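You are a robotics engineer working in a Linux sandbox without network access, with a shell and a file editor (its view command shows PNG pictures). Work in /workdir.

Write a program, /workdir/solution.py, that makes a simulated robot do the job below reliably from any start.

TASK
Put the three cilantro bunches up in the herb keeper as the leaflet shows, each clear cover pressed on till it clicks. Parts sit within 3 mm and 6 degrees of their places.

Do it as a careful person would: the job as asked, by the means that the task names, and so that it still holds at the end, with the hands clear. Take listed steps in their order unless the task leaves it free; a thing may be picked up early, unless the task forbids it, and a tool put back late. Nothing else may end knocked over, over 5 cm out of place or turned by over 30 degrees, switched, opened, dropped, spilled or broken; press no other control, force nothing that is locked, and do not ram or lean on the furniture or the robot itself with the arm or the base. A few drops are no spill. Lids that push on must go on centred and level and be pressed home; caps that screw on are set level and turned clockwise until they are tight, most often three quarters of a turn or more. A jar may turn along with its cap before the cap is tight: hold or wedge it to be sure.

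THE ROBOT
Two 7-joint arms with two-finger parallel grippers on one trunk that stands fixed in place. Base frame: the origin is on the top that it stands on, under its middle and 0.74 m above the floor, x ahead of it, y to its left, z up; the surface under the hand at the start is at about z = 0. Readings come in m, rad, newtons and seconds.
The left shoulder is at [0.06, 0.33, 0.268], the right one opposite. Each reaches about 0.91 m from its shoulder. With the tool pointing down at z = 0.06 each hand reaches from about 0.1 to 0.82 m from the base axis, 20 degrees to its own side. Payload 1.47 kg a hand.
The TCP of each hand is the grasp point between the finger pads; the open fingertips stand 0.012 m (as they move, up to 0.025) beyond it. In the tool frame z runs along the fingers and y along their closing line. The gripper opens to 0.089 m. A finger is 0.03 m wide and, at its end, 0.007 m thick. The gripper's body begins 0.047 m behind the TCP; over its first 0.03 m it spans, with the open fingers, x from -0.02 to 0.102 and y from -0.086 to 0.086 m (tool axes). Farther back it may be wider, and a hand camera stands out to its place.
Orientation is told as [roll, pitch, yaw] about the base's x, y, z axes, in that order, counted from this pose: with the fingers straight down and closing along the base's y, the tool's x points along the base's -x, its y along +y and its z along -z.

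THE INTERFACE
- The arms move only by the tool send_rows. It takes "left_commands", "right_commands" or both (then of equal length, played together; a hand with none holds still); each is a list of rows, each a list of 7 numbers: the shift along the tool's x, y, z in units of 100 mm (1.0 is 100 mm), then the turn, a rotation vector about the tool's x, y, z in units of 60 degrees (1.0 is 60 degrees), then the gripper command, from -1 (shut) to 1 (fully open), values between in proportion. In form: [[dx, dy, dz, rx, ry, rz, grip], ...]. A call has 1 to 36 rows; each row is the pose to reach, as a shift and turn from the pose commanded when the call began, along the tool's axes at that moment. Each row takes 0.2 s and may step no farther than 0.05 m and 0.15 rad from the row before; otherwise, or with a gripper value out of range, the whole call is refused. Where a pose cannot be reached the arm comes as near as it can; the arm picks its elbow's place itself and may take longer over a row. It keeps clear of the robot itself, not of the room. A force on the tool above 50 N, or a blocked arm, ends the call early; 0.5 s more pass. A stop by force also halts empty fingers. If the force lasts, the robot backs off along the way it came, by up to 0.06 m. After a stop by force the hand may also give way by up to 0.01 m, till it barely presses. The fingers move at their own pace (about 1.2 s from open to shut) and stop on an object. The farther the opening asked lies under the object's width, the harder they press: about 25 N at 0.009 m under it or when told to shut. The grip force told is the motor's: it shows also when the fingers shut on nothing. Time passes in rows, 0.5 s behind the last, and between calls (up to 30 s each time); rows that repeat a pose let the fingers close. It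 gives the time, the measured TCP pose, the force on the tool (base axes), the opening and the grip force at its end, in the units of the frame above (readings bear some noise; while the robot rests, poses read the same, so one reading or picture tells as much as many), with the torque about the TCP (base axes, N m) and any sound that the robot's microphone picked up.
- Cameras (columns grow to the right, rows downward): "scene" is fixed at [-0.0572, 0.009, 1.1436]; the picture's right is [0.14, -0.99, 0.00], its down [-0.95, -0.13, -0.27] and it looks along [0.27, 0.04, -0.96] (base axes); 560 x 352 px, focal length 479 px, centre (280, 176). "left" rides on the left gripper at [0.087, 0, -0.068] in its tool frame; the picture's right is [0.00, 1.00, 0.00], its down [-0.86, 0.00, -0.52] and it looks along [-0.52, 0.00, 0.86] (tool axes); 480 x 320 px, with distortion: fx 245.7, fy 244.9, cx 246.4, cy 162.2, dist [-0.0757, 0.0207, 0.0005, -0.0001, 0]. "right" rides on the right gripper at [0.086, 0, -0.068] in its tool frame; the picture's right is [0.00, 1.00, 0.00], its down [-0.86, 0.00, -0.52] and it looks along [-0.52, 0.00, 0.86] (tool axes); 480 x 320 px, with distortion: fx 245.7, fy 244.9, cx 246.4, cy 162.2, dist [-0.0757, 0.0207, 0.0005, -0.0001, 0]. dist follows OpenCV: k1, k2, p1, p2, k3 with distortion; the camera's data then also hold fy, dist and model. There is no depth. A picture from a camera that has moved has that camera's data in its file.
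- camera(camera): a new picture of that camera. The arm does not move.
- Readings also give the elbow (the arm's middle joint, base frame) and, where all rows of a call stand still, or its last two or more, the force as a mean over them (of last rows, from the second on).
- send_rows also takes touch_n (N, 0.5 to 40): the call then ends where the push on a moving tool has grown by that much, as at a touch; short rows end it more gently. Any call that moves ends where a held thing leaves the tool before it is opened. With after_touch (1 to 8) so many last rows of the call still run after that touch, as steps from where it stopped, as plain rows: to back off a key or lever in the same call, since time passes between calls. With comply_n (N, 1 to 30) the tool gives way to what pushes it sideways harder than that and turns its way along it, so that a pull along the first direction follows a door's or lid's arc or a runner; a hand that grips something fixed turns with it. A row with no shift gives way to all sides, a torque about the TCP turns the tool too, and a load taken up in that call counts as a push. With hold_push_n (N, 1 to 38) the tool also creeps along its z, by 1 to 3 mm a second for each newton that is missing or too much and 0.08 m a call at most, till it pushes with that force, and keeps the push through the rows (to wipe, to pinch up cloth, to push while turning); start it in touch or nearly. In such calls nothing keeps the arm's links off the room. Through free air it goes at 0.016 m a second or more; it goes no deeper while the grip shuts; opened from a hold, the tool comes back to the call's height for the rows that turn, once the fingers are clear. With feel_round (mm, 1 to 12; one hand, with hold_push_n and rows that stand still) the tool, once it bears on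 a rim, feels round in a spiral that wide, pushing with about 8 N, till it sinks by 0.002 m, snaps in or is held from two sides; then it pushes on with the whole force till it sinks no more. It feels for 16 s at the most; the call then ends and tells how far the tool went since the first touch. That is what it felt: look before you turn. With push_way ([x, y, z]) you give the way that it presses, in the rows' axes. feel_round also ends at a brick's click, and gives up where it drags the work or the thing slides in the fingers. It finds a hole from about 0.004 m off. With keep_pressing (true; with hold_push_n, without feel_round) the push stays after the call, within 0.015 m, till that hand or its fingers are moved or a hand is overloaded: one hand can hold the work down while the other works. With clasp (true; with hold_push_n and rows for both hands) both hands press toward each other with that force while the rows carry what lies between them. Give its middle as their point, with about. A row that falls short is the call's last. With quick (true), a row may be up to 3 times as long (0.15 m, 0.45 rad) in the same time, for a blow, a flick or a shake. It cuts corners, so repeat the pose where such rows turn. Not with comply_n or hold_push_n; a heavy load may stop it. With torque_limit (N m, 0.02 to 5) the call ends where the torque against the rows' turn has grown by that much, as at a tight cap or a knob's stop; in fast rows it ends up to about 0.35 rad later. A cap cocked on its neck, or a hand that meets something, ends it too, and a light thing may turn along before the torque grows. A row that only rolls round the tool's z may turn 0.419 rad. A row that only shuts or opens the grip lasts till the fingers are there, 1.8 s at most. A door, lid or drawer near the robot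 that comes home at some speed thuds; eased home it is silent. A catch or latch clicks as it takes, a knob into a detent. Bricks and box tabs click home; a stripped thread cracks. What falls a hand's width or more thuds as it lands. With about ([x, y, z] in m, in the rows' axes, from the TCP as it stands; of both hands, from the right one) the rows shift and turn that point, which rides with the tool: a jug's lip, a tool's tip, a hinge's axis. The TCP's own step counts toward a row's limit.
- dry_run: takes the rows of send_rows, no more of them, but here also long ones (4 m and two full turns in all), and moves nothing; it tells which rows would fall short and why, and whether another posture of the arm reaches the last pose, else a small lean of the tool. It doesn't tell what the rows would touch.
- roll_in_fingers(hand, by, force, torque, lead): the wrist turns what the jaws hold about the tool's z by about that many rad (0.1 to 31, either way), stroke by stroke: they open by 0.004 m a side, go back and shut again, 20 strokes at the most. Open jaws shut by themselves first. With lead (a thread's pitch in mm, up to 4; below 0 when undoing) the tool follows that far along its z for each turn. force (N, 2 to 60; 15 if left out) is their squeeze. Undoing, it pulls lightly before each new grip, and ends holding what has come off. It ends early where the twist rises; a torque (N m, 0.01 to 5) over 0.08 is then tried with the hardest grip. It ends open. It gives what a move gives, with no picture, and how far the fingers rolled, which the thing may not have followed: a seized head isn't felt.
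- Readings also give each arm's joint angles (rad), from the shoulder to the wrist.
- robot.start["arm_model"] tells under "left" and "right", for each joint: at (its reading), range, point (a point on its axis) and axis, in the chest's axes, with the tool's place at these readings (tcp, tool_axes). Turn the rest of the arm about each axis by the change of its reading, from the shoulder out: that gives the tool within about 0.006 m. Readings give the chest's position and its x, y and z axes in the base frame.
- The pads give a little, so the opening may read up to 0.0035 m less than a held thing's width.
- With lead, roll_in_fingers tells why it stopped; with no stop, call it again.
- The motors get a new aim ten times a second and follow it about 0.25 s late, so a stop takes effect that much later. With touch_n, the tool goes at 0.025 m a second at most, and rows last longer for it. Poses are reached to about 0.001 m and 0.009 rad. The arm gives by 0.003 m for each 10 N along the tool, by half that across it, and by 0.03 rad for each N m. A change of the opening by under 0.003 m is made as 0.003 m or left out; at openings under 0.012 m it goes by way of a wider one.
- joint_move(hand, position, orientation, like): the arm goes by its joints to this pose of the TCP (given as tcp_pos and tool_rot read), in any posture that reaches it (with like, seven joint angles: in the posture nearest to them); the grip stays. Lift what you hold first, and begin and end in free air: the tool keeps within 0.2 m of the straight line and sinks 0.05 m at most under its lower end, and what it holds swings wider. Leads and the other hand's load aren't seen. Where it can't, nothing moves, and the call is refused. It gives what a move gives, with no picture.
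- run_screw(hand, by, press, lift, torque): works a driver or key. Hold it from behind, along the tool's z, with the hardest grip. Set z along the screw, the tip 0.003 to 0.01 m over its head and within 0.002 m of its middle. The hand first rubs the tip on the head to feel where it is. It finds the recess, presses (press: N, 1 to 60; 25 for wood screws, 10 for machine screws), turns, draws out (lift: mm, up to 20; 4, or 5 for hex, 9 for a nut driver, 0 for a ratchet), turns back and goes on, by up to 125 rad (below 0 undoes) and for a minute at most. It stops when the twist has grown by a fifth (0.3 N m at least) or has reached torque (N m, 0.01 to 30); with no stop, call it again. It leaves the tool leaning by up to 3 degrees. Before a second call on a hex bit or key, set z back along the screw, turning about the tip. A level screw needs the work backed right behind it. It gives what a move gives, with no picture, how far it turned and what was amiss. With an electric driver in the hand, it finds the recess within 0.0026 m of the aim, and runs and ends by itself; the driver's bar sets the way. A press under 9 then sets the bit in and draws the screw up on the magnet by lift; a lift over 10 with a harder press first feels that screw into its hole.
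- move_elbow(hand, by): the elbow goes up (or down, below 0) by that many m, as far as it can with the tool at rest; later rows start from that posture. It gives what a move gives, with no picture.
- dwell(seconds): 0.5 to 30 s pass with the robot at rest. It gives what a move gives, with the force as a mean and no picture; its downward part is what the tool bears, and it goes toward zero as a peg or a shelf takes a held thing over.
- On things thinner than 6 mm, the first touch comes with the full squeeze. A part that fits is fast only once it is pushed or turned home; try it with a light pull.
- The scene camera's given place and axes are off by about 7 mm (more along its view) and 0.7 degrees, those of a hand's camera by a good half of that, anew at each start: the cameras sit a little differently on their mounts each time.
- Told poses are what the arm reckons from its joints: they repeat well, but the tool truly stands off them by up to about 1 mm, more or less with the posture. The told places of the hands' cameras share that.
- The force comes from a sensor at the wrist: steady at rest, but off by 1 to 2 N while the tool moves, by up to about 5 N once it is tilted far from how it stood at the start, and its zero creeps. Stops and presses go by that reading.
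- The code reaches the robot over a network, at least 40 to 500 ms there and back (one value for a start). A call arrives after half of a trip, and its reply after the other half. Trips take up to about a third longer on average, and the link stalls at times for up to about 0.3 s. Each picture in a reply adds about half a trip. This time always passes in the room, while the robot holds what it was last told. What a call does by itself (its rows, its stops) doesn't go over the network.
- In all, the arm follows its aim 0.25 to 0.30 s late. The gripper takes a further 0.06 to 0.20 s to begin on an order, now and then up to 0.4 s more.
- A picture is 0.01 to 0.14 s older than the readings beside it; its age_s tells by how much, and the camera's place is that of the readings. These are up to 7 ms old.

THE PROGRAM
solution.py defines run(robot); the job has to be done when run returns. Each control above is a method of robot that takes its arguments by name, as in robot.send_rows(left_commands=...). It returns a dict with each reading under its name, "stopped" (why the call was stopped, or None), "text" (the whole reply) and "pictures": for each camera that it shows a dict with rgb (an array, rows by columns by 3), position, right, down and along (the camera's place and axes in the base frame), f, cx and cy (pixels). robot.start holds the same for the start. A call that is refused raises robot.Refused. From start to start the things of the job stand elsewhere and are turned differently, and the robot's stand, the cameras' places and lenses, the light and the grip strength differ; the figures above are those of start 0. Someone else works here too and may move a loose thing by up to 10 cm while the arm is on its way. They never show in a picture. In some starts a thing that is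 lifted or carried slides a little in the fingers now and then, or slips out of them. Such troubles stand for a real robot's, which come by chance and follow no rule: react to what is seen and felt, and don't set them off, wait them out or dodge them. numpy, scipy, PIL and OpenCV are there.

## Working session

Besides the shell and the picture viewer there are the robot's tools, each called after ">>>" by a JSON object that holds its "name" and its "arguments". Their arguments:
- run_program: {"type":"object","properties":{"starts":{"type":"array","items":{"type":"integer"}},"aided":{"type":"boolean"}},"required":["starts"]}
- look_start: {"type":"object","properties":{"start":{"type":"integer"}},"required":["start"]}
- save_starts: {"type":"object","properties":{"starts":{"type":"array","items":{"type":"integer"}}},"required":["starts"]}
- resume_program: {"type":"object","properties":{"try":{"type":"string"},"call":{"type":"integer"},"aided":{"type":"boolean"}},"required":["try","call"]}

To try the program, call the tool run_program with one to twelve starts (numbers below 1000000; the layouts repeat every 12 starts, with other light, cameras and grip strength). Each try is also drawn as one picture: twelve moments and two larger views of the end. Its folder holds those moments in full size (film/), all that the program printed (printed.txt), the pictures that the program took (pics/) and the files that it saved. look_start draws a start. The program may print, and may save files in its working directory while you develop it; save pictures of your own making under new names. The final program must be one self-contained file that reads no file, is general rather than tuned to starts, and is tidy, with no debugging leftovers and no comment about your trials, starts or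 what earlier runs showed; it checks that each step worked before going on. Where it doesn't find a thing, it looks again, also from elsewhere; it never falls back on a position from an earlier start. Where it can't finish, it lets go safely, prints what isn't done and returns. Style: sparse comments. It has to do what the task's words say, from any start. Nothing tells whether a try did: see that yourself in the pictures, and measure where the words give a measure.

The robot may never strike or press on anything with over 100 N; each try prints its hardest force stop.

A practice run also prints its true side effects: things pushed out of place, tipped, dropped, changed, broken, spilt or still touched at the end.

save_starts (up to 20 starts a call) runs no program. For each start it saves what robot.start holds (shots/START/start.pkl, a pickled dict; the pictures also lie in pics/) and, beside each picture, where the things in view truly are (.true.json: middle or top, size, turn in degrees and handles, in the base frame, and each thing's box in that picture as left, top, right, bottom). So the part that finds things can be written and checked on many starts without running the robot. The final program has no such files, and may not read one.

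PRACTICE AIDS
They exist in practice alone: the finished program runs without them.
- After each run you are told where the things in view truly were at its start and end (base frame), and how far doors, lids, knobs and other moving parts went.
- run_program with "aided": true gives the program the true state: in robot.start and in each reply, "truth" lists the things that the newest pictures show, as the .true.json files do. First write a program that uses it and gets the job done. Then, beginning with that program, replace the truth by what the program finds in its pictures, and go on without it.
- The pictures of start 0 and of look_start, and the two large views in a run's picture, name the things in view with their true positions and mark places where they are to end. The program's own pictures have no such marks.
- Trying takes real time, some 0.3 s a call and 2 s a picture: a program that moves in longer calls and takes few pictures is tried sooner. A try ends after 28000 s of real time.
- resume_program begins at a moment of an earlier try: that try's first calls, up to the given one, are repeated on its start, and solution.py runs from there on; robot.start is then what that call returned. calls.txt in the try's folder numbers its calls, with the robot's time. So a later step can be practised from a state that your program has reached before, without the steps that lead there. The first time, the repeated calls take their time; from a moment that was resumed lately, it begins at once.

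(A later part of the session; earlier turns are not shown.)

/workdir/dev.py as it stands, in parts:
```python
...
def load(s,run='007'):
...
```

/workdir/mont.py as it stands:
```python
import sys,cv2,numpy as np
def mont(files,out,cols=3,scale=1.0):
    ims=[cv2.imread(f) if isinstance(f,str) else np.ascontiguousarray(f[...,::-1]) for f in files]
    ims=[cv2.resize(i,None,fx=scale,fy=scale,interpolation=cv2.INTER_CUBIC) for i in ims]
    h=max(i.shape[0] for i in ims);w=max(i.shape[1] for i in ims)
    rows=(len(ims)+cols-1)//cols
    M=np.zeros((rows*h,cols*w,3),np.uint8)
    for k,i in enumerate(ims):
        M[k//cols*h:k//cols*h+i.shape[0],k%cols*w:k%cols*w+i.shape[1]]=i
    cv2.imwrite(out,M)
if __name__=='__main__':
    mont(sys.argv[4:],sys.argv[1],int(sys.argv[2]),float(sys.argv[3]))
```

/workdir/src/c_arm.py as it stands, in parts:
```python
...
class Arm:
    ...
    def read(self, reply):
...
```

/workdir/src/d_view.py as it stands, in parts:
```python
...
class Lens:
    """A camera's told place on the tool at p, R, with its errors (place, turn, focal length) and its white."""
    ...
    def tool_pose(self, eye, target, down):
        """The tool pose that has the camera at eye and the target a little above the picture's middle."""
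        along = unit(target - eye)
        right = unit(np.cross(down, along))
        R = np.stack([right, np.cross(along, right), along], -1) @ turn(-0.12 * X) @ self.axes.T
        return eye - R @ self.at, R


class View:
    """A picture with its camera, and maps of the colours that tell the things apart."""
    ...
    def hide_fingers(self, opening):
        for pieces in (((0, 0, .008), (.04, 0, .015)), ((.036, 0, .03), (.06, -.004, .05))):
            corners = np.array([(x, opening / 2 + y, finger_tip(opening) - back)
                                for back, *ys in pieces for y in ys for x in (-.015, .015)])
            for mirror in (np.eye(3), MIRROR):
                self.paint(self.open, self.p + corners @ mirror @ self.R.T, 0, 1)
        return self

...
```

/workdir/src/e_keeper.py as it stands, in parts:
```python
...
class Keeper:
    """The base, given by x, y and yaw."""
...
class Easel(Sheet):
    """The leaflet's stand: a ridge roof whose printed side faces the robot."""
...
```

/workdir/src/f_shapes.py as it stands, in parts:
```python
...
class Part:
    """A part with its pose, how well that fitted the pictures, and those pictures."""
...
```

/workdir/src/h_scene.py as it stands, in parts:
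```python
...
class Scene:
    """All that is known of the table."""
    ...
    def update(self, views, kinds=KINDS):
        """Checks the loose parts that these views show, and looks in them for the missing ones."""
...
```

```bash
cd /workdir; cat src/d_view.py; sed -n '/^def hand_balls/,$p;/^@lru/,+1p' src/b_kin.py; grep -n "^def \|^class \|^[A-Z_]* =" src/b_kin.py | head -40; cat dev.py
```

```text
# ---------------------------------------------------------------- pictures

def ramp(value, low, high):
    return np.clip((value - low) / (high - low), 0, 1).astype(np.float32)


def sample(image, uv):
    """Values of an image at any array of pixel places; 0 outside."""
    flat = uv.reshape(-1, 2).astype(np.float32)
    padded = np.zeros((len(flat) // 512 + 1, 512, 2), np.float32)
    padded.reshape(-1, 2)[:len(flat)] = flat
    values = cv2.remap(image, padded, None, cv2.INTER_LINEAR)
    return values.reshape((-1,) + image.shape[2:])[:len(flat)].reshape(uv.shape[:-1] + image.shape[2:])


def camera_pose(picture):
    axes = np.stack([picture["right"], picture["down"], picture["along"]], -1)
    return np.array(picture["position"], float), Rotation.from_matrix(axes).as_matrix()


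class Lens:
    """A camera's told place on the tool at p, R, with its errors (place, turn, focal length) and its white."""

    def __init__(self, picture, p=np.zeros(3), R=np.eye(3)):
        eye, axes = camera_pose(picture)
        self.at, self.axes = (eye - p) @ R, R.T @ axes
        self.fix, self.white = np.zeros(7), np.ones(3)

    def tool_pose(self, eye, target, down):
        """The tool pose that has the camera at eye and the target a little above the picture's middle."""
        along = unit(target - eye)
        right = unit(np.cross(down, along))
        R = np.stack([right, np.cross(along, right), along], -1) @ turn(-0.12 * X) @ self.axes.T
        return eye - R @ self.at, R


class View:
    """A picture with its camera, and maps of the colours that tell the things apart."""

    def __init__(self, picture, lens):
        self.told_eye, self.told_axes = camera_pose(picture)
        self.R = self.told_axes @ lens.axes.T
        self.p = self.told_eye - self.R @ lens.at
        self.told_focal = np.array([picture["f"], picture.get("fy") or picture["f"]])
        self.centre = np.array([picture["cx"], picture["cy"]]) - 0.5
        self.dist = picture["dist"] if picture.get("dist") is not None else np.zeros(5)
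        self.raw = picture["rgb"].astype(np.float32)
        self.open = np.zeros(self.raw.shape[:2], np.float32)
        self.open[2:-2, 2:-2] = 1
        self.set_lens(lens.fix)
        self.set_white(lens.white)

    def set_lens(self, fix):
        self.eye = self.told_eye + self.told_axes @ fix[:3]
        self.axes = self.told_axes @ turn(fix[3:6])
        self.focal = self.told_focal * (1 + fix[6])

    def set_white(self, white):
        rgb = self.raw / np.float32(white)
        self.rgb = cv2.GaussianBlur(rgb * np.float32(90 / np.median(rgb[..., 1])), (0, 0), 0.6)
        r, g, b = cv2.split(np.log(cv2.GaussianBlur(rgb, (0, 0), 0.7) + 3))
        self.greenness, self.blueness = g - r, b - r
        self.green = ramp(g - r, -0.1, 0.2) * ramp(g - b, 0.05, 0.2)
        self.emerald = self.green * ramp(b - r, -0.45, -0.15)
        self.pale = ramp(b - r, -0.42, -0.18) * (1 - ramp(g - r, 0.08, 0.2))
        self.ruddy = ramp(r - g, 0.2, 0.5)
        disc = cv2.getStructuringElement(cv2.MORPH_ELLIPSE, (19, 19))
        leafy = cv2.dilate(self.green * ramp(g - b, 0.75, 0.95), np.ones((5, 5)))
        self.ring = ramp(cv2.morphologyEx(g - r, cv2.MORPH_TOPHAT, disc), 0.07, 0.4) * ramp(g - b, 0, 0.1) * (1 - leafy)
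        self.band = ramp(r - g, 0.3, 0.7) * cv2.morphologyEx(self.green, cv2.MORPH_CLOSE, disc)

    def project(self, points):
        local = (points - self.eye.astype(points.dtype)) @ self.axes.astype(points.dtype)
        depth = np.maximum(local[..., 2], 1e-3)
        x, y = np.clip(local[..., 0] / depth, -2, 2), np.clip(local[..., 1] / depth, -2, 2)
        k1, k2, p1, p2, k3 = self.dist
        r2 = x * x + y * y
        gain = 1 + r2 * (k1 + r2 * (k2 + r2 * k3))
        bent = np.stack([x * gain + 2 * p1 * x * y + p2 * (r2 + 2 * x * x),
                         y * gain + p1 * (r2 + 2 * y * y) + 2 * p2 * x * y], -1)
        return bent * self.focal + self.centre

    def sees(self, points):
        return sample(self.open, self.project(points)) > 0.99

    def paint(self, image, corners, value, grow=0):
        """Fills the part of an image that a convex body covers."""
        corners = corners[(corners - self.eye) @ self.axes[:, 2] > 0.005]
        if len(corners) > 2:
            hull = cv2.convexHull(np.round(self.project(corners)).astype(np.int32))
            cv2.fillConvexPoly(image, hull, value)
            if grow:
                cv2.polylines(image, [hull], True, value, 2 * grow)

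    def hide_fingers(self, opening):
        for pieces in (((0, 0, .008), (.04, 0, .015)), ((.036, 0, .03), (.06, -.004, .05))):
            corners = np.array([(x, opening / 2 + y, finger_tip(opening) - back)
                                for back, *ys in pieces for y in ys for x in (-.015, .015)])
            for mirror in (np.eye(3), MIRROR):
                self.paint(self.open, self.p + corners @ mirror @ self.R.T, 0, 1)
        return self

    def normals(self, points, tangents):
        uv = self.project(points)
        run = self.project(points + 1e-4 * tangents) - uv
        return uv, unit(np.stack([run[..., 1], -run[..., 0]], -1))

    def find_edges(self, image, uv, normal, reach, signed):
        """Offset along the normal, and strength, of the best edge near each place."""
        offsets = np.arange(-reach - 1.5, reach + 1.6, 0.5)
        across = uv[:, None] + offsets[:, None] * normal[:, None]
        aside = np.stack([-normal[:, 1], normal[:, 0]], -1)[:, None]
        strip = sum(sample(image, across + k * aside) for k in (-1, 0, 1)) / 3
        slope = (strip[:, :-3] - strip[:, 3:]) / 1.5
        slope = np.maximum(slope, 0) if signed else norm(slope) if slope.ndim == 3 else np.abs(slope)
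        offsets = offsets[:-3] + 0.75
        peak = (slope[:, 1:-1] >= slope[:, :-2]) & (slope[:, 1:-1] >= slope[:, 2:])
        best = (slope[:, 1:-1] * peak * np.exp(-0.5 * (offsets[1:-1] / reach) ** 2)).argmax(1) + 1
        rows = np.arange(len(uv))
        before, top, after = (slope[rows, best + k] for k in (-1, 0, 1))
        nudge = np.clip((after - before) / np.maximum(2 * (2 * top - before - after), 1e-6), -1, 1)
        usable = peak[rows, best - 1] & (sample(self.open, across[:, [0, len(offsets) // 2, -1]]).min(1) > 0.99)
        return offsets[best] + 0.5 * nudge, top * usable


def fit_edges(model, x, spread, stages, prior=None):
    """Moves the parameters x till the model's edges lie on those of the pictures.

    model.edges(x, channel) lists (view, local points, local tangents); model.place(x, view, local) puts them in the
    base frame. A stage is (channel, reach in pixels). Returns x and the share of the edges that were met."""
    x, prior, met = np.array(x, float), np.array(x if prior is None else prior, float), 0.0
    for channel, reach in stages:
        found, count = [], 0
        for view, points, tangents in model.edges(x, channel):
            world = model.place(x, view, points)
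            uv, normal = view.normals(world, (model.place(x, view, points + 1e-3 * tangents) - world) * 1e3)
            shown = sample(view.open, uv) > 0.99
            count += shown.sum()
            if shown.any():
                offset, strength = view.find_edges(getattr(view, channel), uv[shown], normal[shown], reach,
                                                   signed=channel != "rgb")
                weight = np.minimum(strength / EDGE_STRENGTH[channel], 1) ** 2
                found.append((view, points[shown], normal[shown], uv[shown] + offset[:, None] * normal[shown], weight))
        if count < 12:
            return x, 0.0
        weight = np.concatenate([f[4] for f in found])

        def misses(x):
            return np.concatenate([((v.project(model.place(x, v, p)) - at) * n).sum(-1) for v, p, n, at, _ in found])

        miss = misses(x)
        J = np.stack([(misses(x + 0.01 * step) - miss) * 100 for step in np.diag(spread)], -1)
        move, scale = np.zeros(len(x)), max(0.3 * reach, 0.45)
        for _ in range(5):
            w = weight / (1 + ((miss + J @ move) / scale) ** 2) / (2 * scale) ** 2
            move = np.linalg.solve(J.T * w @ J + np.eye(len(x)), -J.T @ (w * miss) - (x - prior) / spread)
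        x = x + move * spread
        met = float((weight * np.exp(-0.5 * ((miss + J @ move) / 0.7) ** 2)).sum() / count)
    return x, met


EDGE_STRENGTH = {"rgb": 5.0, "green": 0.15, "emerald": 0.15, "pale": 0.12, "ring": 0.1, "greenness": 0.045}


def circle(radius, height, count):
    around = heading(np.linspace(0, 2 * np.pi, count, endpoint=False))
    return around * radius + height * Z, np.cross(Z, around)


def line(a, b, count):
    return np.linspace(a, b, count + 2)[1:-1], np.tile(unit(np.subtract(b, a)), (count, 1))


def joined(curves):
    return tuple(map(np.concatenate, zip(*curves)))


def grid(*ticks):
    return np.stack(np.meshgrid(*ticks, indexing="ij"), -1).reshape(-1, len(ticks))


def plan_view(view, image, xs, ys, height):
    """An image as seen from straight above on a level plane, and where the view shows that plane."""
    uv = view.project(grid(xs, ys, [height]).astype(np.float32).reshape(len(xs), len(ys), 3))
    return sample(image, uv), sample(view.open, uv)


def probe(views, low, high, step, patterns):
    """How well each pattern fits the pictures at each place of a level grid.

    A pattern lists (colour map, points, weight). Returns the places and the scores, a row for each pattern."""
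    pad = int(max(np.abs(points[:, :2]).max() for pattern in patterns for _, points, _ in pattern) / step) + 1
    xs, ys = (np.arange(low[k] - pad * step, high[k] + (pad + 0.5) * step, step) for k in (0, 1))
    layers, scores = {}, np.zeros((len(patterns), len(xs) - 2 * pad, len(ys) - 2 * pad), np.float32)
    for score, pattern in zip(scores, patterns):
        for channel, points, weight in pattern:
            for i, j, k in np.round(points / step).astype(int):
                if (channel, k) not in layers:
                    plans = np.array([plan_view(v, getattr(v, channel), xs, ys, k * step) for v in views])
                    layers[channel, k] = plans.prod(1).sum(0) / (plans[:, 1].sum(0) + 0.4)
                score += layers[channel, k][pad + i:, pad + j:][:score.shape[0], :score.shape[1]] * weight / len(points)
    return grid(xs[pad:-pad], ys[pad:-pad], [0.0]), scores.reshape(len(patterns), -1)


@lru_cache(maxsize=256)
def hand_balls(opening, fine=False):
def hand_balls(opening, fine=False):
    """Balls (x, y, z, radius) in the tool frame that cover fingers, body and camera."""
    tip = finger_tip(opening)
    if fine:
        finger = [(x, r, -back, r) for back, r in ((.004, .004), (.012, .004), (.02, .0045), (.03, .006))
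                  for x in np.linspace(r - .015, .015 - r, 4)]
        finger += [(x, out, -back, r) for out, back, r in ((.01, .041, .01), (.018, .051, .01), (.026, .061, .011))
                   for x in (-.006, .006)]
    else:
        finger = [(x, .004, -back, .009) for back in (.007, .025) for x in (-.008, .008)]
        finger += [(0, .012, -.043, .016), (0, .024, -.059, .017)]
    finger = np.array(finger) + [0, opening / 2, tip, 0]
    knuckle = [(0, opening / 4 + .034, -.065, .017), (0, .04, -.088, .02), (0, .02, -.068, .021)]
    half = np.vstack([finger, knuckle])
    body = [(0, 0, -.068, .021), (0, 0, -.1, .038), (0, 0, -.13, .041), (.045, 0, -.112, .012), (.066, 0, -.092, .012),
            (.088, -.008, -.066, .019), (.088, .008, -.066, .019)]
    return np.vstack([half, half * [1, -1, 1, 1], body])


def link_frames(side, q):
    """Origins and axes of the seven links and of the tool, for any number of postures."""
    q = np.asarray(q, float)
    origin, R = SHOULDER + np.zeros(q.shape[:-1] + (3,)), np.eye(3)
    origins, axes = [], []
    for j in range(7):
        origin = origin + R @ LINK_STEPS[j]
        R = R @ (rot_y if j % 2 else rot_z)(q[..., j])
        origins.append(origin)
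        axes.append(R)
    origins = np.stack(origins + [origin + R[..., 2] * TOOL_LENGTH], -2)
    axes = np.stack(axes + [R @ TOOL_TURN], -3)
    if side == "left":
        return origins @ MIRROR, MIRROR @ axes @ MIRROR
    return origins, axes


def tool_pose(side, q):
    origins, axes = link_frames(side, q)
    return origins[..., 7, :], axes[..., 7, :, :]


def link_points(side, origins, axes):
    local = LINK_BALLS[:, :3] @ (MIRROR if side == "left" else np.eye(3))
    return origins[..., LINK_FRAME, :] + (axes[..., LINK_FRAME, :, :] * local[:, None, :]).sum(-1)


def tool_points(p, R, balls):
    return p[..., None, :] + balls[:, :3] @ np.swapaxes(R, -1, -2)


def within_limits(q, margin):
    return ((q > JOINT_LOW + margin) & (q < JOINT_HIGH - margin)).all(-1)


def all_postures(side, p, R, steps=48):
    """Closed-form solutions for a tool pose, over a sweep of the last joint."""
    if side == "left":
        p, R = p @ MIRROR, MIRROR @ R @ MIRROR
    q7 = np.linspace(-2.85, 2.85, steps)
    R6 = R @ TOOL_TURN @ rot_z(-q7)
    wrist = p - TOOL_LENGTH * R[:, 2] - R6 @ LINK_STEPS[6] - SHOULDER
    reach, way = norm(wrist), unit(wrist)
    upper, fore = LINK_STEPS[2] + LINK_STEPS[3], LINK_STEPS[4]
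    found = []
    with np.errstate(invalid="ignore", divide="ignore"):
        bend = (reach ** 2 - upper @ upper - fore @ fore) / (2 * norm(upper) * norm(fore))
        q4 = angle_between(unit(upper), unit(fore)) + np.arccos(bend)
        along = (upper[0] * np.sin(q4) + upper[2] * np.cos(q4) + fore[2]) / reach
        lean = (R6[..., 1] * way).sum(-1)
        u = R6[..., 1] - lean[:, None] * way
        a = -along * lean / norm(u)
        b = np.sqrt(1 - along ** 2 - a ** 2)
        for swivel in (1, -1):
            z4 = along[:, None] * way + a[:, None] * unit(u) + swivel * b[:, None] * np.cross(way, unit(u))
            y4 = unit(np.cross(way, z4))
            R4 = np.stack([np.cross(y4, z4), y4, z4], -1)
            S, W = R4 @ rot_y(-q4), np.swapaxes(R4, 1, 2) @ R6
            q5 = np.arctan2(-W[:, 0, 1], W[:, 1, 1])
            q6 = (np.arctan2(-W[:, 2, 0], W[:, 2, 2]) + 2.4) % (2 * np.pi) - 2.4
            for s in (1, -1):
                found.append(np.stack([np.arctan2(s * S[:, 1, 2], s * S[:, 0, 2]), s * np.arccos(S[:, 2, 2]),
                                       np.arctan2(s * S[:, 2, 1], -s * S[:, 2, 0]), q4, q5, q6, q7], -1))
    found = np.vstack(found)
    return found[within_limits(found, 0.18)]


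def jacobian(side, origins, axes):
    spin = np.stack([axes[..., j, :, 1] if j % 2 else axes[..., j, :, 2] * (-1 if side == "left" else 1)
                     for j in range(7)], -2)
    shift = np.cross(spin, origins[..., 7:, :] - origins[..., :7, :])
    return np.swapaxes(np.concatenate([shift, 0.3 * spin], -1), -1, -2)


def follow(side, q, p, R):
    """The postures that the arm slides into from q when rows take the tool to a nearby pose; nan if none."""
    q = np.array(q, float)
    for _ in range(14):
        origins, axes = link_frames(side, q)
        miss = np.concatenate([p - origins[..., 7, :], 0.3 * rotvec(R @ np.swapaxes(axes[..., 7, :, :], -1, -2))], -1)
        size = norm(miss)[..., None]
        if size.max() < 2e-4:
            break
        J = jacobian(side, origins, axes)
        step = miss * np.minimum(1, 0.025 / np.maximum(size, 1e-9))
        Jt = np.swapaxes(J, -1, -2)
        q += (Jt @ np.linalg.solve(J @ Jt + 1e-4 * np.eye(6), step[..., None]))[..., 0]
    return np.where(size < 1e-3, q, np.nan)


def self_gap(links, hand, radii):
    """Least gap between parts of one arm that can meet."""
    def gap(a, ra, b, rb):
        square = (a * a).sum(-1)[..., :, None] + (b * b).sum(-1)[..., None, :] - 2 * a @ np.swapaxes(b, -1, -2)
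        return (np.sqrt(np.maximum(square, 0)) - ra[:, None] - rb).min((-1, -2))

    def group(low, high):
        pick = (LINK_FRAME >= low) & (LINK_FRAME <= high)
        return links[..., pick, :], LINK_BALLS[pick, 3]

    return np.minimum(gap(*group(0, 1), *group(4, 5)), gap(*group(0, 3), hand, radii))


# ---------------------------------------------------------------- obstacles

def corner_distance(a, b):
    """Signed distance from a body, given those from two of its faces that meet at a right angle."""
    return np.sqrt(np.maximum(a, 0) ** 2 + np.maximum(b, 0) ** 2) + np.minimum(np.maximum(a, b), 0)


class Box:
    def __init__(self, centre, R, half):
        self.centre, self.R, self.half = np.array(centre, float), R, np.array(half, float)

    def distance(self, points):
        out = np.abs((points - self.centre) @ self.R) - self.half
        deepest = np.maximum(np.maximum(out[..., 0], out[..., 1]), out[..., 2])
        return norm(np.maximum(out, 0)) + np.minimum(deepest, 0)


class Rod:
    """A cylinder with flat ends."""

    def __init__(self, a, b, radius):
        a, b = np.array(a, float), np.array(b, float)
        self.centre, self.axis, self.half, self.radius = (a + b) / 2, unit(b - a), norm(b - a) / 2, radius

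    def distance(self, points):
        d = points - self.centre
        along = d @ self.axis
        side = np.sqrt(np.maximum(np.einsum("...i,...i", d, d) - along ** 2, 0)) - self.radius
        return corner_distance(side, np.abs(along) - self.half)


class Balls:
    def __init__(self, centres, radii):
        self.centres, self.radii = centres, radii

    def distance(self, points):
        square = (points * points).sum(-1)[..., None] + (self.centres ** 2).sum(-1) - 2 * points @ self.centres.T
        return (np.sqrt(np.maximum(square, 0)) - self.radii).min(-1)


def clearance(obstacles, points, radii):
    gap = np.full(points.shape[:-2], 1.0)
    for obstacle in obstacles:
        gap = np.minimum(gap, (obstacle.distance(points) - radii).min(-1))
    return gap


class Space:
    """What one arm, with its hand as given by balls, has to keep clear of."""

    def __init__(self, side, obstacles, balls):
        self.side, self.obstacles, self.balls = side, obstacles, balls

    def gaps(self, q):
        """Clearance of the links (also from the arm itself) and of the hand."""
        origins, axes = link_frames(self.side, q)
        links = link_points(self.side, origins, axes)
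        hand = tool_points(origins[..., 7, :], axes[..., 7, :, :], self.balls)
        moving = slice(4, None)
        arm = np.minimum(clearance(self.obstacles, links[..., moving, :], LINK_BALLS[moving, 3]),
                         self_gap(links, hand, self.balls[:, 3]) - 0.028)
        arm = np.minimum(arm, origins[..., 3, 2] - LOWEST_ELBOW)
        return arm, clearance(self.obstacles, hand, self.balls[:, 3])

    def gap(self, q):
        return np.minimum(*self.gaps(q))

    def passable(self, a, b, margin):
        """Whether the straight way in joint space is free; near its ends it may be as tight as they are."""
        share = np.linspace(0, 1, int(np.abs(b - a).max() / 0.035) + 3)
        gap = self.gap(a + share[:, None] * (b - a))
        length = np.abs(b - a).max()
        ends = np.minimum(gap[0] - 0.002 + 0.04 * length * share, gap[-1] - 0.002 + 0.04 * length * (1 - share))
        return bool((gap >= np.minimum(margin, ends)).all())

    def route(self, start, goal, margin=0.022):
        """Postures to pass on a free way from start to goal, or None."""
        if self.passable(start, goal, margin):
            return [goal]
        rng = np.random.default_rng(0)
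        trees = [[(start, None)], [(goal, None)]]
        for spread in (0.25, 0.4, 0.6, 0.9, 1.3):
            trial = start + rng.uniform(-0.1, 1.1, (150, 1)) * (goal - start) + rng.normal(0, spread, (150, 7))
            trial = trial[within_limits(trial, 0.2)]
            trial = trial[self.gap(trial) > margin]
            for q in trial[np.argsort(norm(trial - start) + norm(trial - goal))][:45]:
                joined = []
                for tree in trees:
                    near = np.argsort([norm(node[0] - q) for node in tree])[:2]
                    parent = next((tree[i] for i in near if self.passable(tree[i][0], q, margin)), None)
                    if parent is not None:
                        tree.append((q, parent))
                        joined.append(tree[-1])
                if len(joined) == 2:
                    return self.shorten(self.branch(joined[0])[::-1] + self.branch(joined[1])[1:], margin)
        return None

    @staticmethod
    def branch(node):
        postures = []
        while node is not None:
            postures.append(node[0])
            node = node[1]
        return postures

    def shorten(self, way, margin):
        kept, i = [], 0
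        while i < len(way) - 1:
            i = next((j for j in range(len(way) - 1, i + 1, -1) if self.passable(way[i], way[j], margin)), i + 1)
            kept.append(way[i])
        return kept


3:SHOULDER = np.array([0.06, -0.33, 0.268])
4:LINK_STEPS = np.array([[0, 0, 0], [0, 0, 0], [0, 0, .293], [.0525, 0, 0], [-.0775, 0, .3425],
6:TOOL_LENGTH = 0.1498
7:TOOL_TURN = np.diag([-1.0, -1.0, 1.0])
8:JOINT_LOW = np.array([-3.054, -2.024, -3.054, -0.052, -3.054, -1.658, -3.054])
9:JOINT_HIGH = np.array([3.054, 2.059, 3.054, 3.159, 3.054, 3.106, 3.054])
10:FULL_OPENING = 0.0888
11:LOWEST_ELBOW = 0.34  # the controller lifts an elbow that is asked to be lower
12:LINK_CAPSULES = [  # frame, ends, radius; of the right arm, the left one is its mirror image
21:def capsule_balls(a, b, radius, step):
26:LINK_BALLS = np.vstack([capsule_balls(a, b, r, 0.042) for _, a, b, r in LINK_CAPSULES])
27:LINK_FRAME = np.concatenate([[f] * len(capsule_balls(a, b, r, 0.042)) for f, a, b, r in LINK_CAPSULES])
30:def finger_tip(opening):
36:def hand_balls(opening, fine=False):
55:def link_frames(side, q):
72:def tool_pose(side, q):
77:def link_points(side, origins, axes):
82:def tool_points(p, R, balls):
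86:def within_limits(q, margin):
90:def all_postures(side, p, R, steps=48):
122:def jacobian(side, origins, axes):
129:def follow(side, q, p, R):
145:def self_gap(links, hand, radii):
160:def corner_distance(a, b):
165:class Box:
175:class Rod:
189:class Balls:
198:def clearance(obstacles, points, radii):
205:class Space:
import sys,time,pickle,glob,json
for f in sorted(glob.glob('src/*.py')): exec(compile(open(f).read(),f,'exec'))
np.set_printoptions(precision=4,suppress=True,linewidth=170)
from mont import mont
VERB=[True]
def log(*a):
    if VERB[0]: print(*[np.round(x,4).tolist() if isinstance(x,np.ndarray) else round(float(x),4) if isinstance(x,(float,np.floating)) else x for x in a])
def things(r):
    T=r['truth'];return T['things'] if isinstance(T,dict) else T
def load(s,run='007'):
    S=pickle.load(open(f'runs/{run}_start{s}/shots.pkl','rb'));st=pickle.load(open(f'shots/{s}/start.pkl','rb'))
    L={c:Arm(type('R',(),{'start':st}),c).lens for c in SIDES};sc=st['pictures']['scene'];L['scene']=Lens(sc)
    pose,q=find_keeper(View(sc,L['scene']),[.35,0],[.15,.2],np.radians([-3,0,3]));pose,q=find_keeper(View(S[0]['pic'],L['right']),pose,[.04,.04],pose[2]+np.radians([-4,-2,0,2,4]));K=Keeper(pose)
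    for c in ('right','left'): calibrate(K,L[c],[x['pic'] for x in S if x['cam']==c and x['tag']=='cal'])
    for x in S:
        x['view']=View(x['pic'],L[x['cam']])
        if x['cam']!='scene': x['view'].hide_fingers(.0888)
    return S,K,L
def draw(v,pts,centre=None,half=60,K=4,img=None):
    im=np.clip((v.rgb if img is None else img)*1.3,0,255).astype(np.uint8)[...,::-1]
    if centre is None: o=np.zeros(2);im=cv2.resize(im,None,fx=K,fy=K,interpolation=cv2.INTER_CUBIC)
    else:
        o=np.round(v.project(centre))-half;im=cv2.resize(cv2.getRectSubPix(np.ascontiguousarray(im),(2*half+1,2*half+1),tuple(map(float,o+half))),None,fx=K,fy=K,interpolation=cv2.INTER_CUBIC)
    for u in (v.project(pts)-o+.5)*K-.5 if len(pts) else []:
        cv2.circle(im,tuple(np.round(np.clip(u,-1e4,1e4)).astype(int).tolist()),1,(255,0,255),-1)
    return im
```

```bash
cd /workdir; cat >> dev.py <<'E'
KN={k.name:k for k in KINDS}
def fake_arm(side,q,opening=.06):
    a=Arm.__new__(Arm);a.side=side;a.outward=1 if side=='left' else -1;a.q=np.array(q);a.p,a.R=tool_pose(side,a.q);a.opening=opening;a.grip=None;return a
def restore(s):
    j=Job.__new__(Job);j.left,j.right=j.arms=[fake_arm(c,s['q'][c]) for c in SIDES]
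    sc=j.scene=Scene.__new__(Scene);sc.keeper=Keeper(s['keeper']);sc.scene_eye=np.array(s['eye']);sc.edges=s['edges']
    e=sc.easel=Easel.__new__(Easel);e.pose=np.array(s['easel']);e.margin=.004
    sc.boards=[Box(*b) for b in s['boards']];sc.loose=[Part(KN[n],np.array(c),np.array(a)) for n,c,a in s['loose']]
    sc.slots=[[KN[n] for n in k] for k in s['slots']];sc.standing={}
    j.park=lambda arm:None
    return j
def load_run(run):
    D=pickle.load(open(f'runs/{run}/shots.pkl','rb'));L={}
    for c,d in D['lens'].items(): L[c]=Lens.__new__(Lens);L[c].__dict__.update(d)
    def view(i):
        x=D['shots'][i];return View(x['pic'],L[x['cam']]).hide_fingers(x['opening'])
    return D,L,view
E
grep "^room\|^board\|^loose\|^calib" runs/008_start5/log.txt | cut -c1-700
```

```text
room [0.5553, 0.2048, 0.1154] 0.3987 [0.446, -0.581]
calibrate [0.2995, -0.0753, -0.0058, 0.0029, 0.0027, -0.0164, 0.0031, -0.0066, 0.0047, 0.0053] 0.8801
calibrate [0.2988, -0.0744, -0.0007, -0.0013, -0.0052, -0.0002, 0.009, 0.0053, -0.0008, 0.0056] 0.9177
room [0.5467, 0.2042, 0.1181] 0.4032 [0.446, -0.593]
board [0.2952, -0.3642, -0.0035] 0.3767
board [0.2672, 0.2275, 0.0476] 0.4306
loose [('cup', [0.224, 0.349, 0.04], 0), ('cup', [0.23, 0.113, 0.039], 1), ('cup', [0.189, 0.233, 0.04], 0), ('stem holder', [0.288, 0.25, 0.029], 0), ('stem holder', [0.362, 0.255, 0.029], 0), ('bunch', [0.232, -0.291, 0.031], 90), ('cover', [0.39, -0.125, 0.028], 90), ('cover', [0.414, -0.47, 0.042], 100), ('cover', [0.203, -0.14, 0.028], 85)] cpu 49.1029
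loose [('bunch', [0.232, -0.291, 0.031], 90), ('cover', [0.39, -0.125, 0.028], 90), ('cover', [0.414, -0.47, 0.042], 100), ('cover', [0.203, -0.14, 0.028], 85), ('stem holder', [0.288, 0.25, 0.028], 0), ('stem holder', [0.363, 0.255, 0.028], 0), ('cup', [0.231, 0.192, 0.04], 0), ('stem holder', [0.312, 0.107, 0.029], 0)] cpu 64.7698
```

```bash
cd /workdir; grep "^identify" runs/008_start5/log.txt | cut -c1-140; cat > t2.py <<'E'
exec(open('dev.py').read())
D,L,view=load_run('008_start5')
print([(t['name'],t['centre']) for t in D['shots'][6]['truth']])
mont([D['shots'][i]['pic']['rgb'] for i in range(4,10)],'v/a.png',3,1)
E
python3 t2.py
```

```text
identify cup [0.2237, 0.3487, 0.0397] [0.0049, -0.0067, 1.0] 5 0.7711 met 0.7488 0.8811 1.0
identify cup [0.2301, 0.113, 0.0394] [-0.0118, 0.0065, 0.9999] 5 0.3944 met 0.6431 0.8318 1.0
identify cup [0.1892, 0.2329, 0.0404] [0.0066, 0.0019, 1.0] 5 0.7445 met 0.7224 0.8938 1.0
identify stem holder [0.3121, 0.1055, 0.0295] [0.0726, 0.1343, 0.9883] 5 0.5106 met 0.428 0.6489 1.0
identify stem holder [0.2884, 0.2496, 0.0286] [0.0051, 0.0005, 1.0] 5 0.6263 met 0.8407 0.784 1.0
identify stem holder [0.3622, 0.2552, 0.0287] [-0.0057, 0.0007, 1.0] 5 0.6692 met 0.8093 0.7809 1.0
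identify stem holder [0.3154, 0.1094, 0.0337] [-0.24, -0.1643, 0.9568] 5 0.4001 met 0.3669 0.559 1.0
identify stem holder [0.3106, 0.1092, 0.0319] [0.1558, -0.1827, 0.9708] 5 0.3322 met 0.3662 0.5393 1.0
identify stem holder [0.3128, 0.1021, 0.0322] [-0.0177, 0.2925, 0.9561] 5 0.3266 met 0.3553 0.5618 1.0
identify stem holder [0.408, -0.4825, 0.0384] [0.6477, 0.734, 0.2043] 5 0.218 met 0.3596 0.3842 1.0
identify stem holder [0.3209, 0.0906, 0.0434] [-0.7979, -0.5532, 0.2396] 5 0.2681 met 0.2292 0.2833 1.0
identify stem holder [0.3059, 0.0982, 0.0354] [0.6144, 0.7821, -0.1045] 5 0.2717 met 0.2422 0.3888 1.0
identify stem holder [0.3223, 0.1306, 0.0219] [-0.0452, 0.3524, 0.9348] 5 0.2 met 0.199 0.1251 1.0
identify stem holder [0.4081, -0.4824, 0.0394] [0.6389, 0.7416, 0.2047] 5 0.1815 met 0.3657 0.3821 1.0
identify stem holder [0.3968, -0.1384, 0.0231] [-0.486, 0.8732, -0.037] 5 0.3755 met 0.359 0.4348 1.0
identify bunch [0.2313, -0.4409, 0.033] [0.9995, -0.0142, -0.0294] 5 0.5767 met 0.5108 0.5999 1.0
identify bunch [0.2318, -0.3661, 0.0326] [0.9996, 0.0025, -0.0297] 5 0.5962 met 0.5185 0.6136 1.0
identify bunch [0.2324, -0.2909, 0.0306] [1.0, 0.007, -0.0045] 5 0.5331 met 0.5295 0.5889 1.0
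identify bunch [0.1658, -0.44, 0.0346] [-0.9997, 0.0137, 0.0219] 5 0.5794 met 0.5114 0.0 1.0
identify bunch [0.1664, -0.3663, 0.0347] [-0.9995, -0.0032, 0.0324] 5 0.592 met 0.5182 0.0 1.0
identify bunch [0.2408, -0.4402, 0.0259] [0.9989, -0.0157, -0.0452] 5 0.4645 met 0.4615 0.0 1.0
identify bunch [0.1802, -0.4404, 0.0348] [-0.9995, 0.0071, 0.0309] 5 0.465 met 0.4095 0.0 1.0
identify bunch [0.399, -0.4533, 0.0116] [-0.7217, 0.6031, -0.3398] 5 0.3633 met 0.2945 0.0 1.0
identify bunch [0.1821, -0.3669, 0.0353] [-0.9978, -0.022, 0.0622] 5 0.474 met 0.4257 0.0 1.0
identify bunch [0.4469, -0.4926, 0.0303] [0.7511, -0.6085, 0.2562] 5 0.3545 met 0.2831 0.0 1.0
identify bunch [0.247, -0.3656, 0.0313] [0.998, 0.0184, -0.0611] 5 0.5013 met 0.4284 0.0 1.0
identify bunch [0.1668, -0.2916, 0.032] [-0.9991, 0.0059, -0.0411] 5 0.4914 met 0.6219 0.0 1.0
identify bunch [0.1624, -0.4402, 0.0347] [-0.9995, 0.0134, 0.0279] 5 0.4212 met 0.44 0.0 1.0
identify cover [0.3904, -0.1248, 0.0282] [0.4758, -0.8796, 0.0029] 5 0.5466 met 0.5525 0.6657 0.263
identify cover [0.4144, -0.4704, 0.0421] [-0.6338, -0.754, -0.1726] 5 0.2547 met 0.6205 0.6935 0.4561
identify cover [0.2029, -0.14, 0.0276] [-0.0953, -0.9911, 0.0926] 5 0.391 met 0.6155 0.4892 0.4384
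identify cup [0.2309, 0.1917, 0.0399] [0.0016, 0.0012, 1.0] 3 0.8894 met 0.7293 0.953 1.0
identify stem holder [0.3121, 0.1071, 0.0286] [-0.0022, -0.007, 1.0] 3 0.5551 met 0.7866 0.5624 1.0
[('keeper cup', [0.231, 0.113, 0.039]), ('stem holder', [0.313, 0.107, 0.028]), ('cilantro bunch', [0.242, -0.289, 0.03]), ('keeper cup', [0.19, 0.233, 0.039]), ('stem holder', [0.289, 0.25, 0.028]), ('cilantro bunch', [0.242, -0.364, 0.03]), ('keeper cup', [0.224, 0.349, 0.039]), ('stem holder', [0.363, 0.256, 0.028]), ('cilantro bunch', [0.242, -0.439, 0.03]), ('clear cover', [0.2, -0.191, 0.033]), ('clear cover', [0.416, -0.17, 0.028]), ('clear cover', [0.382, -0.509, 0.035]), ('herb board', [0.295, -0.364, 0.011]), ('cup board', [0.268, 0.228, 0.005]), ('herb keeper base', [0.3, -0.074, 0.016]), ('herb keeper leaflet', [0.542, 0.205, 0.133])]
```

View /workdir/v/a.png

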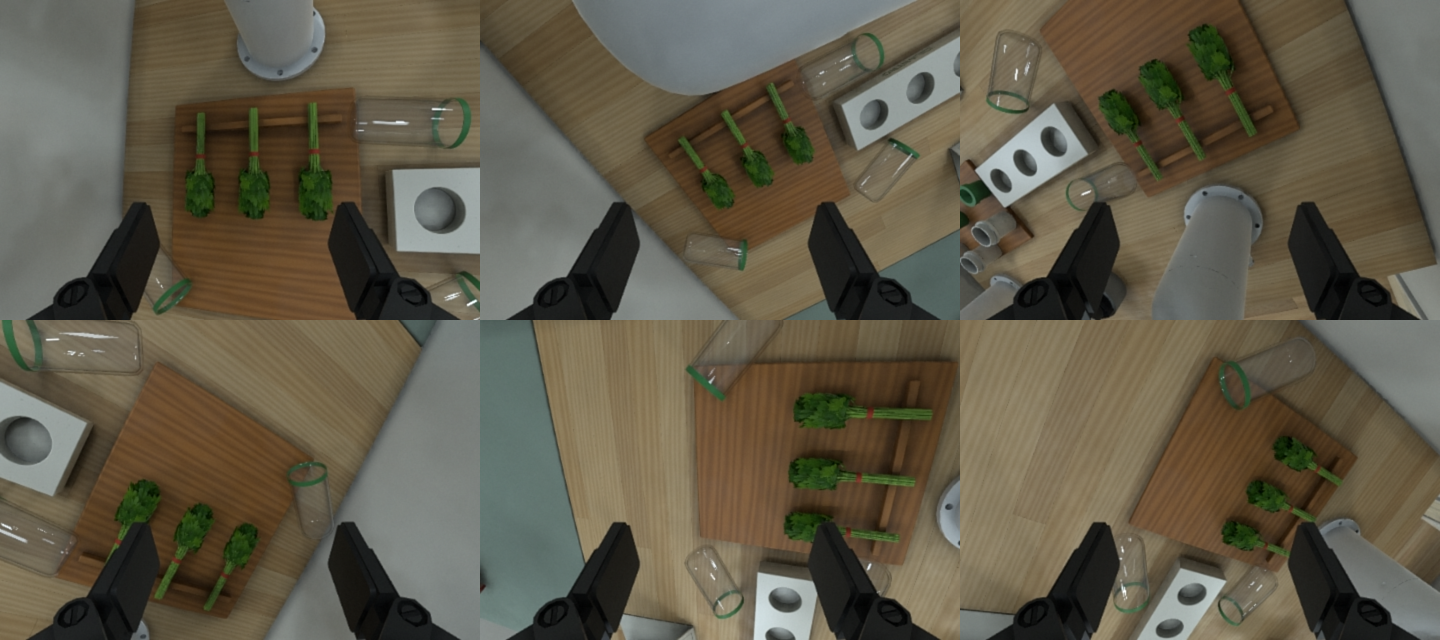

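```bash
cd /workdir; cat > t2.py <<'E'
exec(open('dev.py').read())
D,L,view=load_run('008_start5')
last=None
for i,s in enumerate(D['shots']):
    c=[t['centre'] for t in s['truth'] if t['name'] in('keeper cup',) and .17<t['centre'][1]<.26]
    if c and c!=last: print(i,s['call'],s['cam'],np.round(s['pic']['position'],3),c);last=c
E
python3 t2.py; grep -n "^take\|^moved\|^no way\|^refused" runs/008_start5/log.txt | cut -c1-90; grep -n "pic 2[0-9] " runs/008_start5/log.txt | tr '\n' ' '
```

```text
0 3 right [ 0.216 -0.064  0.22 ] [[0.19, 0.233, 0.039]]
33 106 left [0.151 0.129 0.28 ] [[0.231, 0.192, 0.039]]
37 120 left [0.174 0.225 0.274] [[0.231, 0.192, 0.163]]
16:no way right 0
38:no way left 0
86:take cup [0.2301, 0.113, 0.0394] [-0.0118, 0.0065, 0.9999] grip [0.0, 0.0, 0.0211] [0.0
119:take cup [0.2237, 0.3487, 0.0397] [0.0049, -0.0067, 1.0] grip [0.0, 0.0, 0.0211] [0.0,
131:refused 0 it found no way there; nothing moved [2.0, 0.7, -2.5, 2.7, -2.7, -1.1, 2.4] 
132:refused 1 it found no way there; nothing moved [2.2, 0.4, -2.0, 2.5, -2.1, -0.6, 2.1] 
133:refused 0 it found no way there; nothing moved [2.4, -0.1, -1.6, 2.3, -1.7, -0.0, 1.9]
154:take cup [0.1892, 0.2329, 0.0404] [0.0066, 0.0019, 1.0] grip [0.0, 0.0, 0.0211] [0.0, 
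161:moved
166:no way left 0
167:no way left 0
175:take cup [0.2309, 0.1917, 0.0399] [0.0016, 0.0012, 1.0] grip [-0.0043, 0.0, 0.0205] [0
187:refused 0 it found no way there; nothing moved [2.4, 0.8, -2.0, 2.3, 0.2, 1.4, 0.9] [1
208:take stem holder [0.2883, 0.2496, 0.028] [0.003, -0.0033, 1.0] grip [-0.0034, 0.0, 0.0
240:take stem holder [0.3626, 0.2552, 0.0277] [-0.0065, -0.0057, 1.0] grip [-0.0034, 0.0, 
272:take stem holder [0.3121, 0.1071, 0.0286] [-0.0022, -0.007, 1.0] grip [-0.0034, 0.0, 0
305:take bunch [0.2324, -0.2909, 0.0306] [1.0, 0.007, -0.0045] grip [-0.0091, 0.0, 0.0127]
88:  pic 20 call 52 94:  pic 21 call 57 100:  pic 22 call 59 104:  pic 23 call 61 112:  pic 24 call 64 116:  pic 25 call 68 121:  pic 26 call 74 127:  pic 27 call 79 136:  pic 28 call 85 140:  pic 29 call 87 
```

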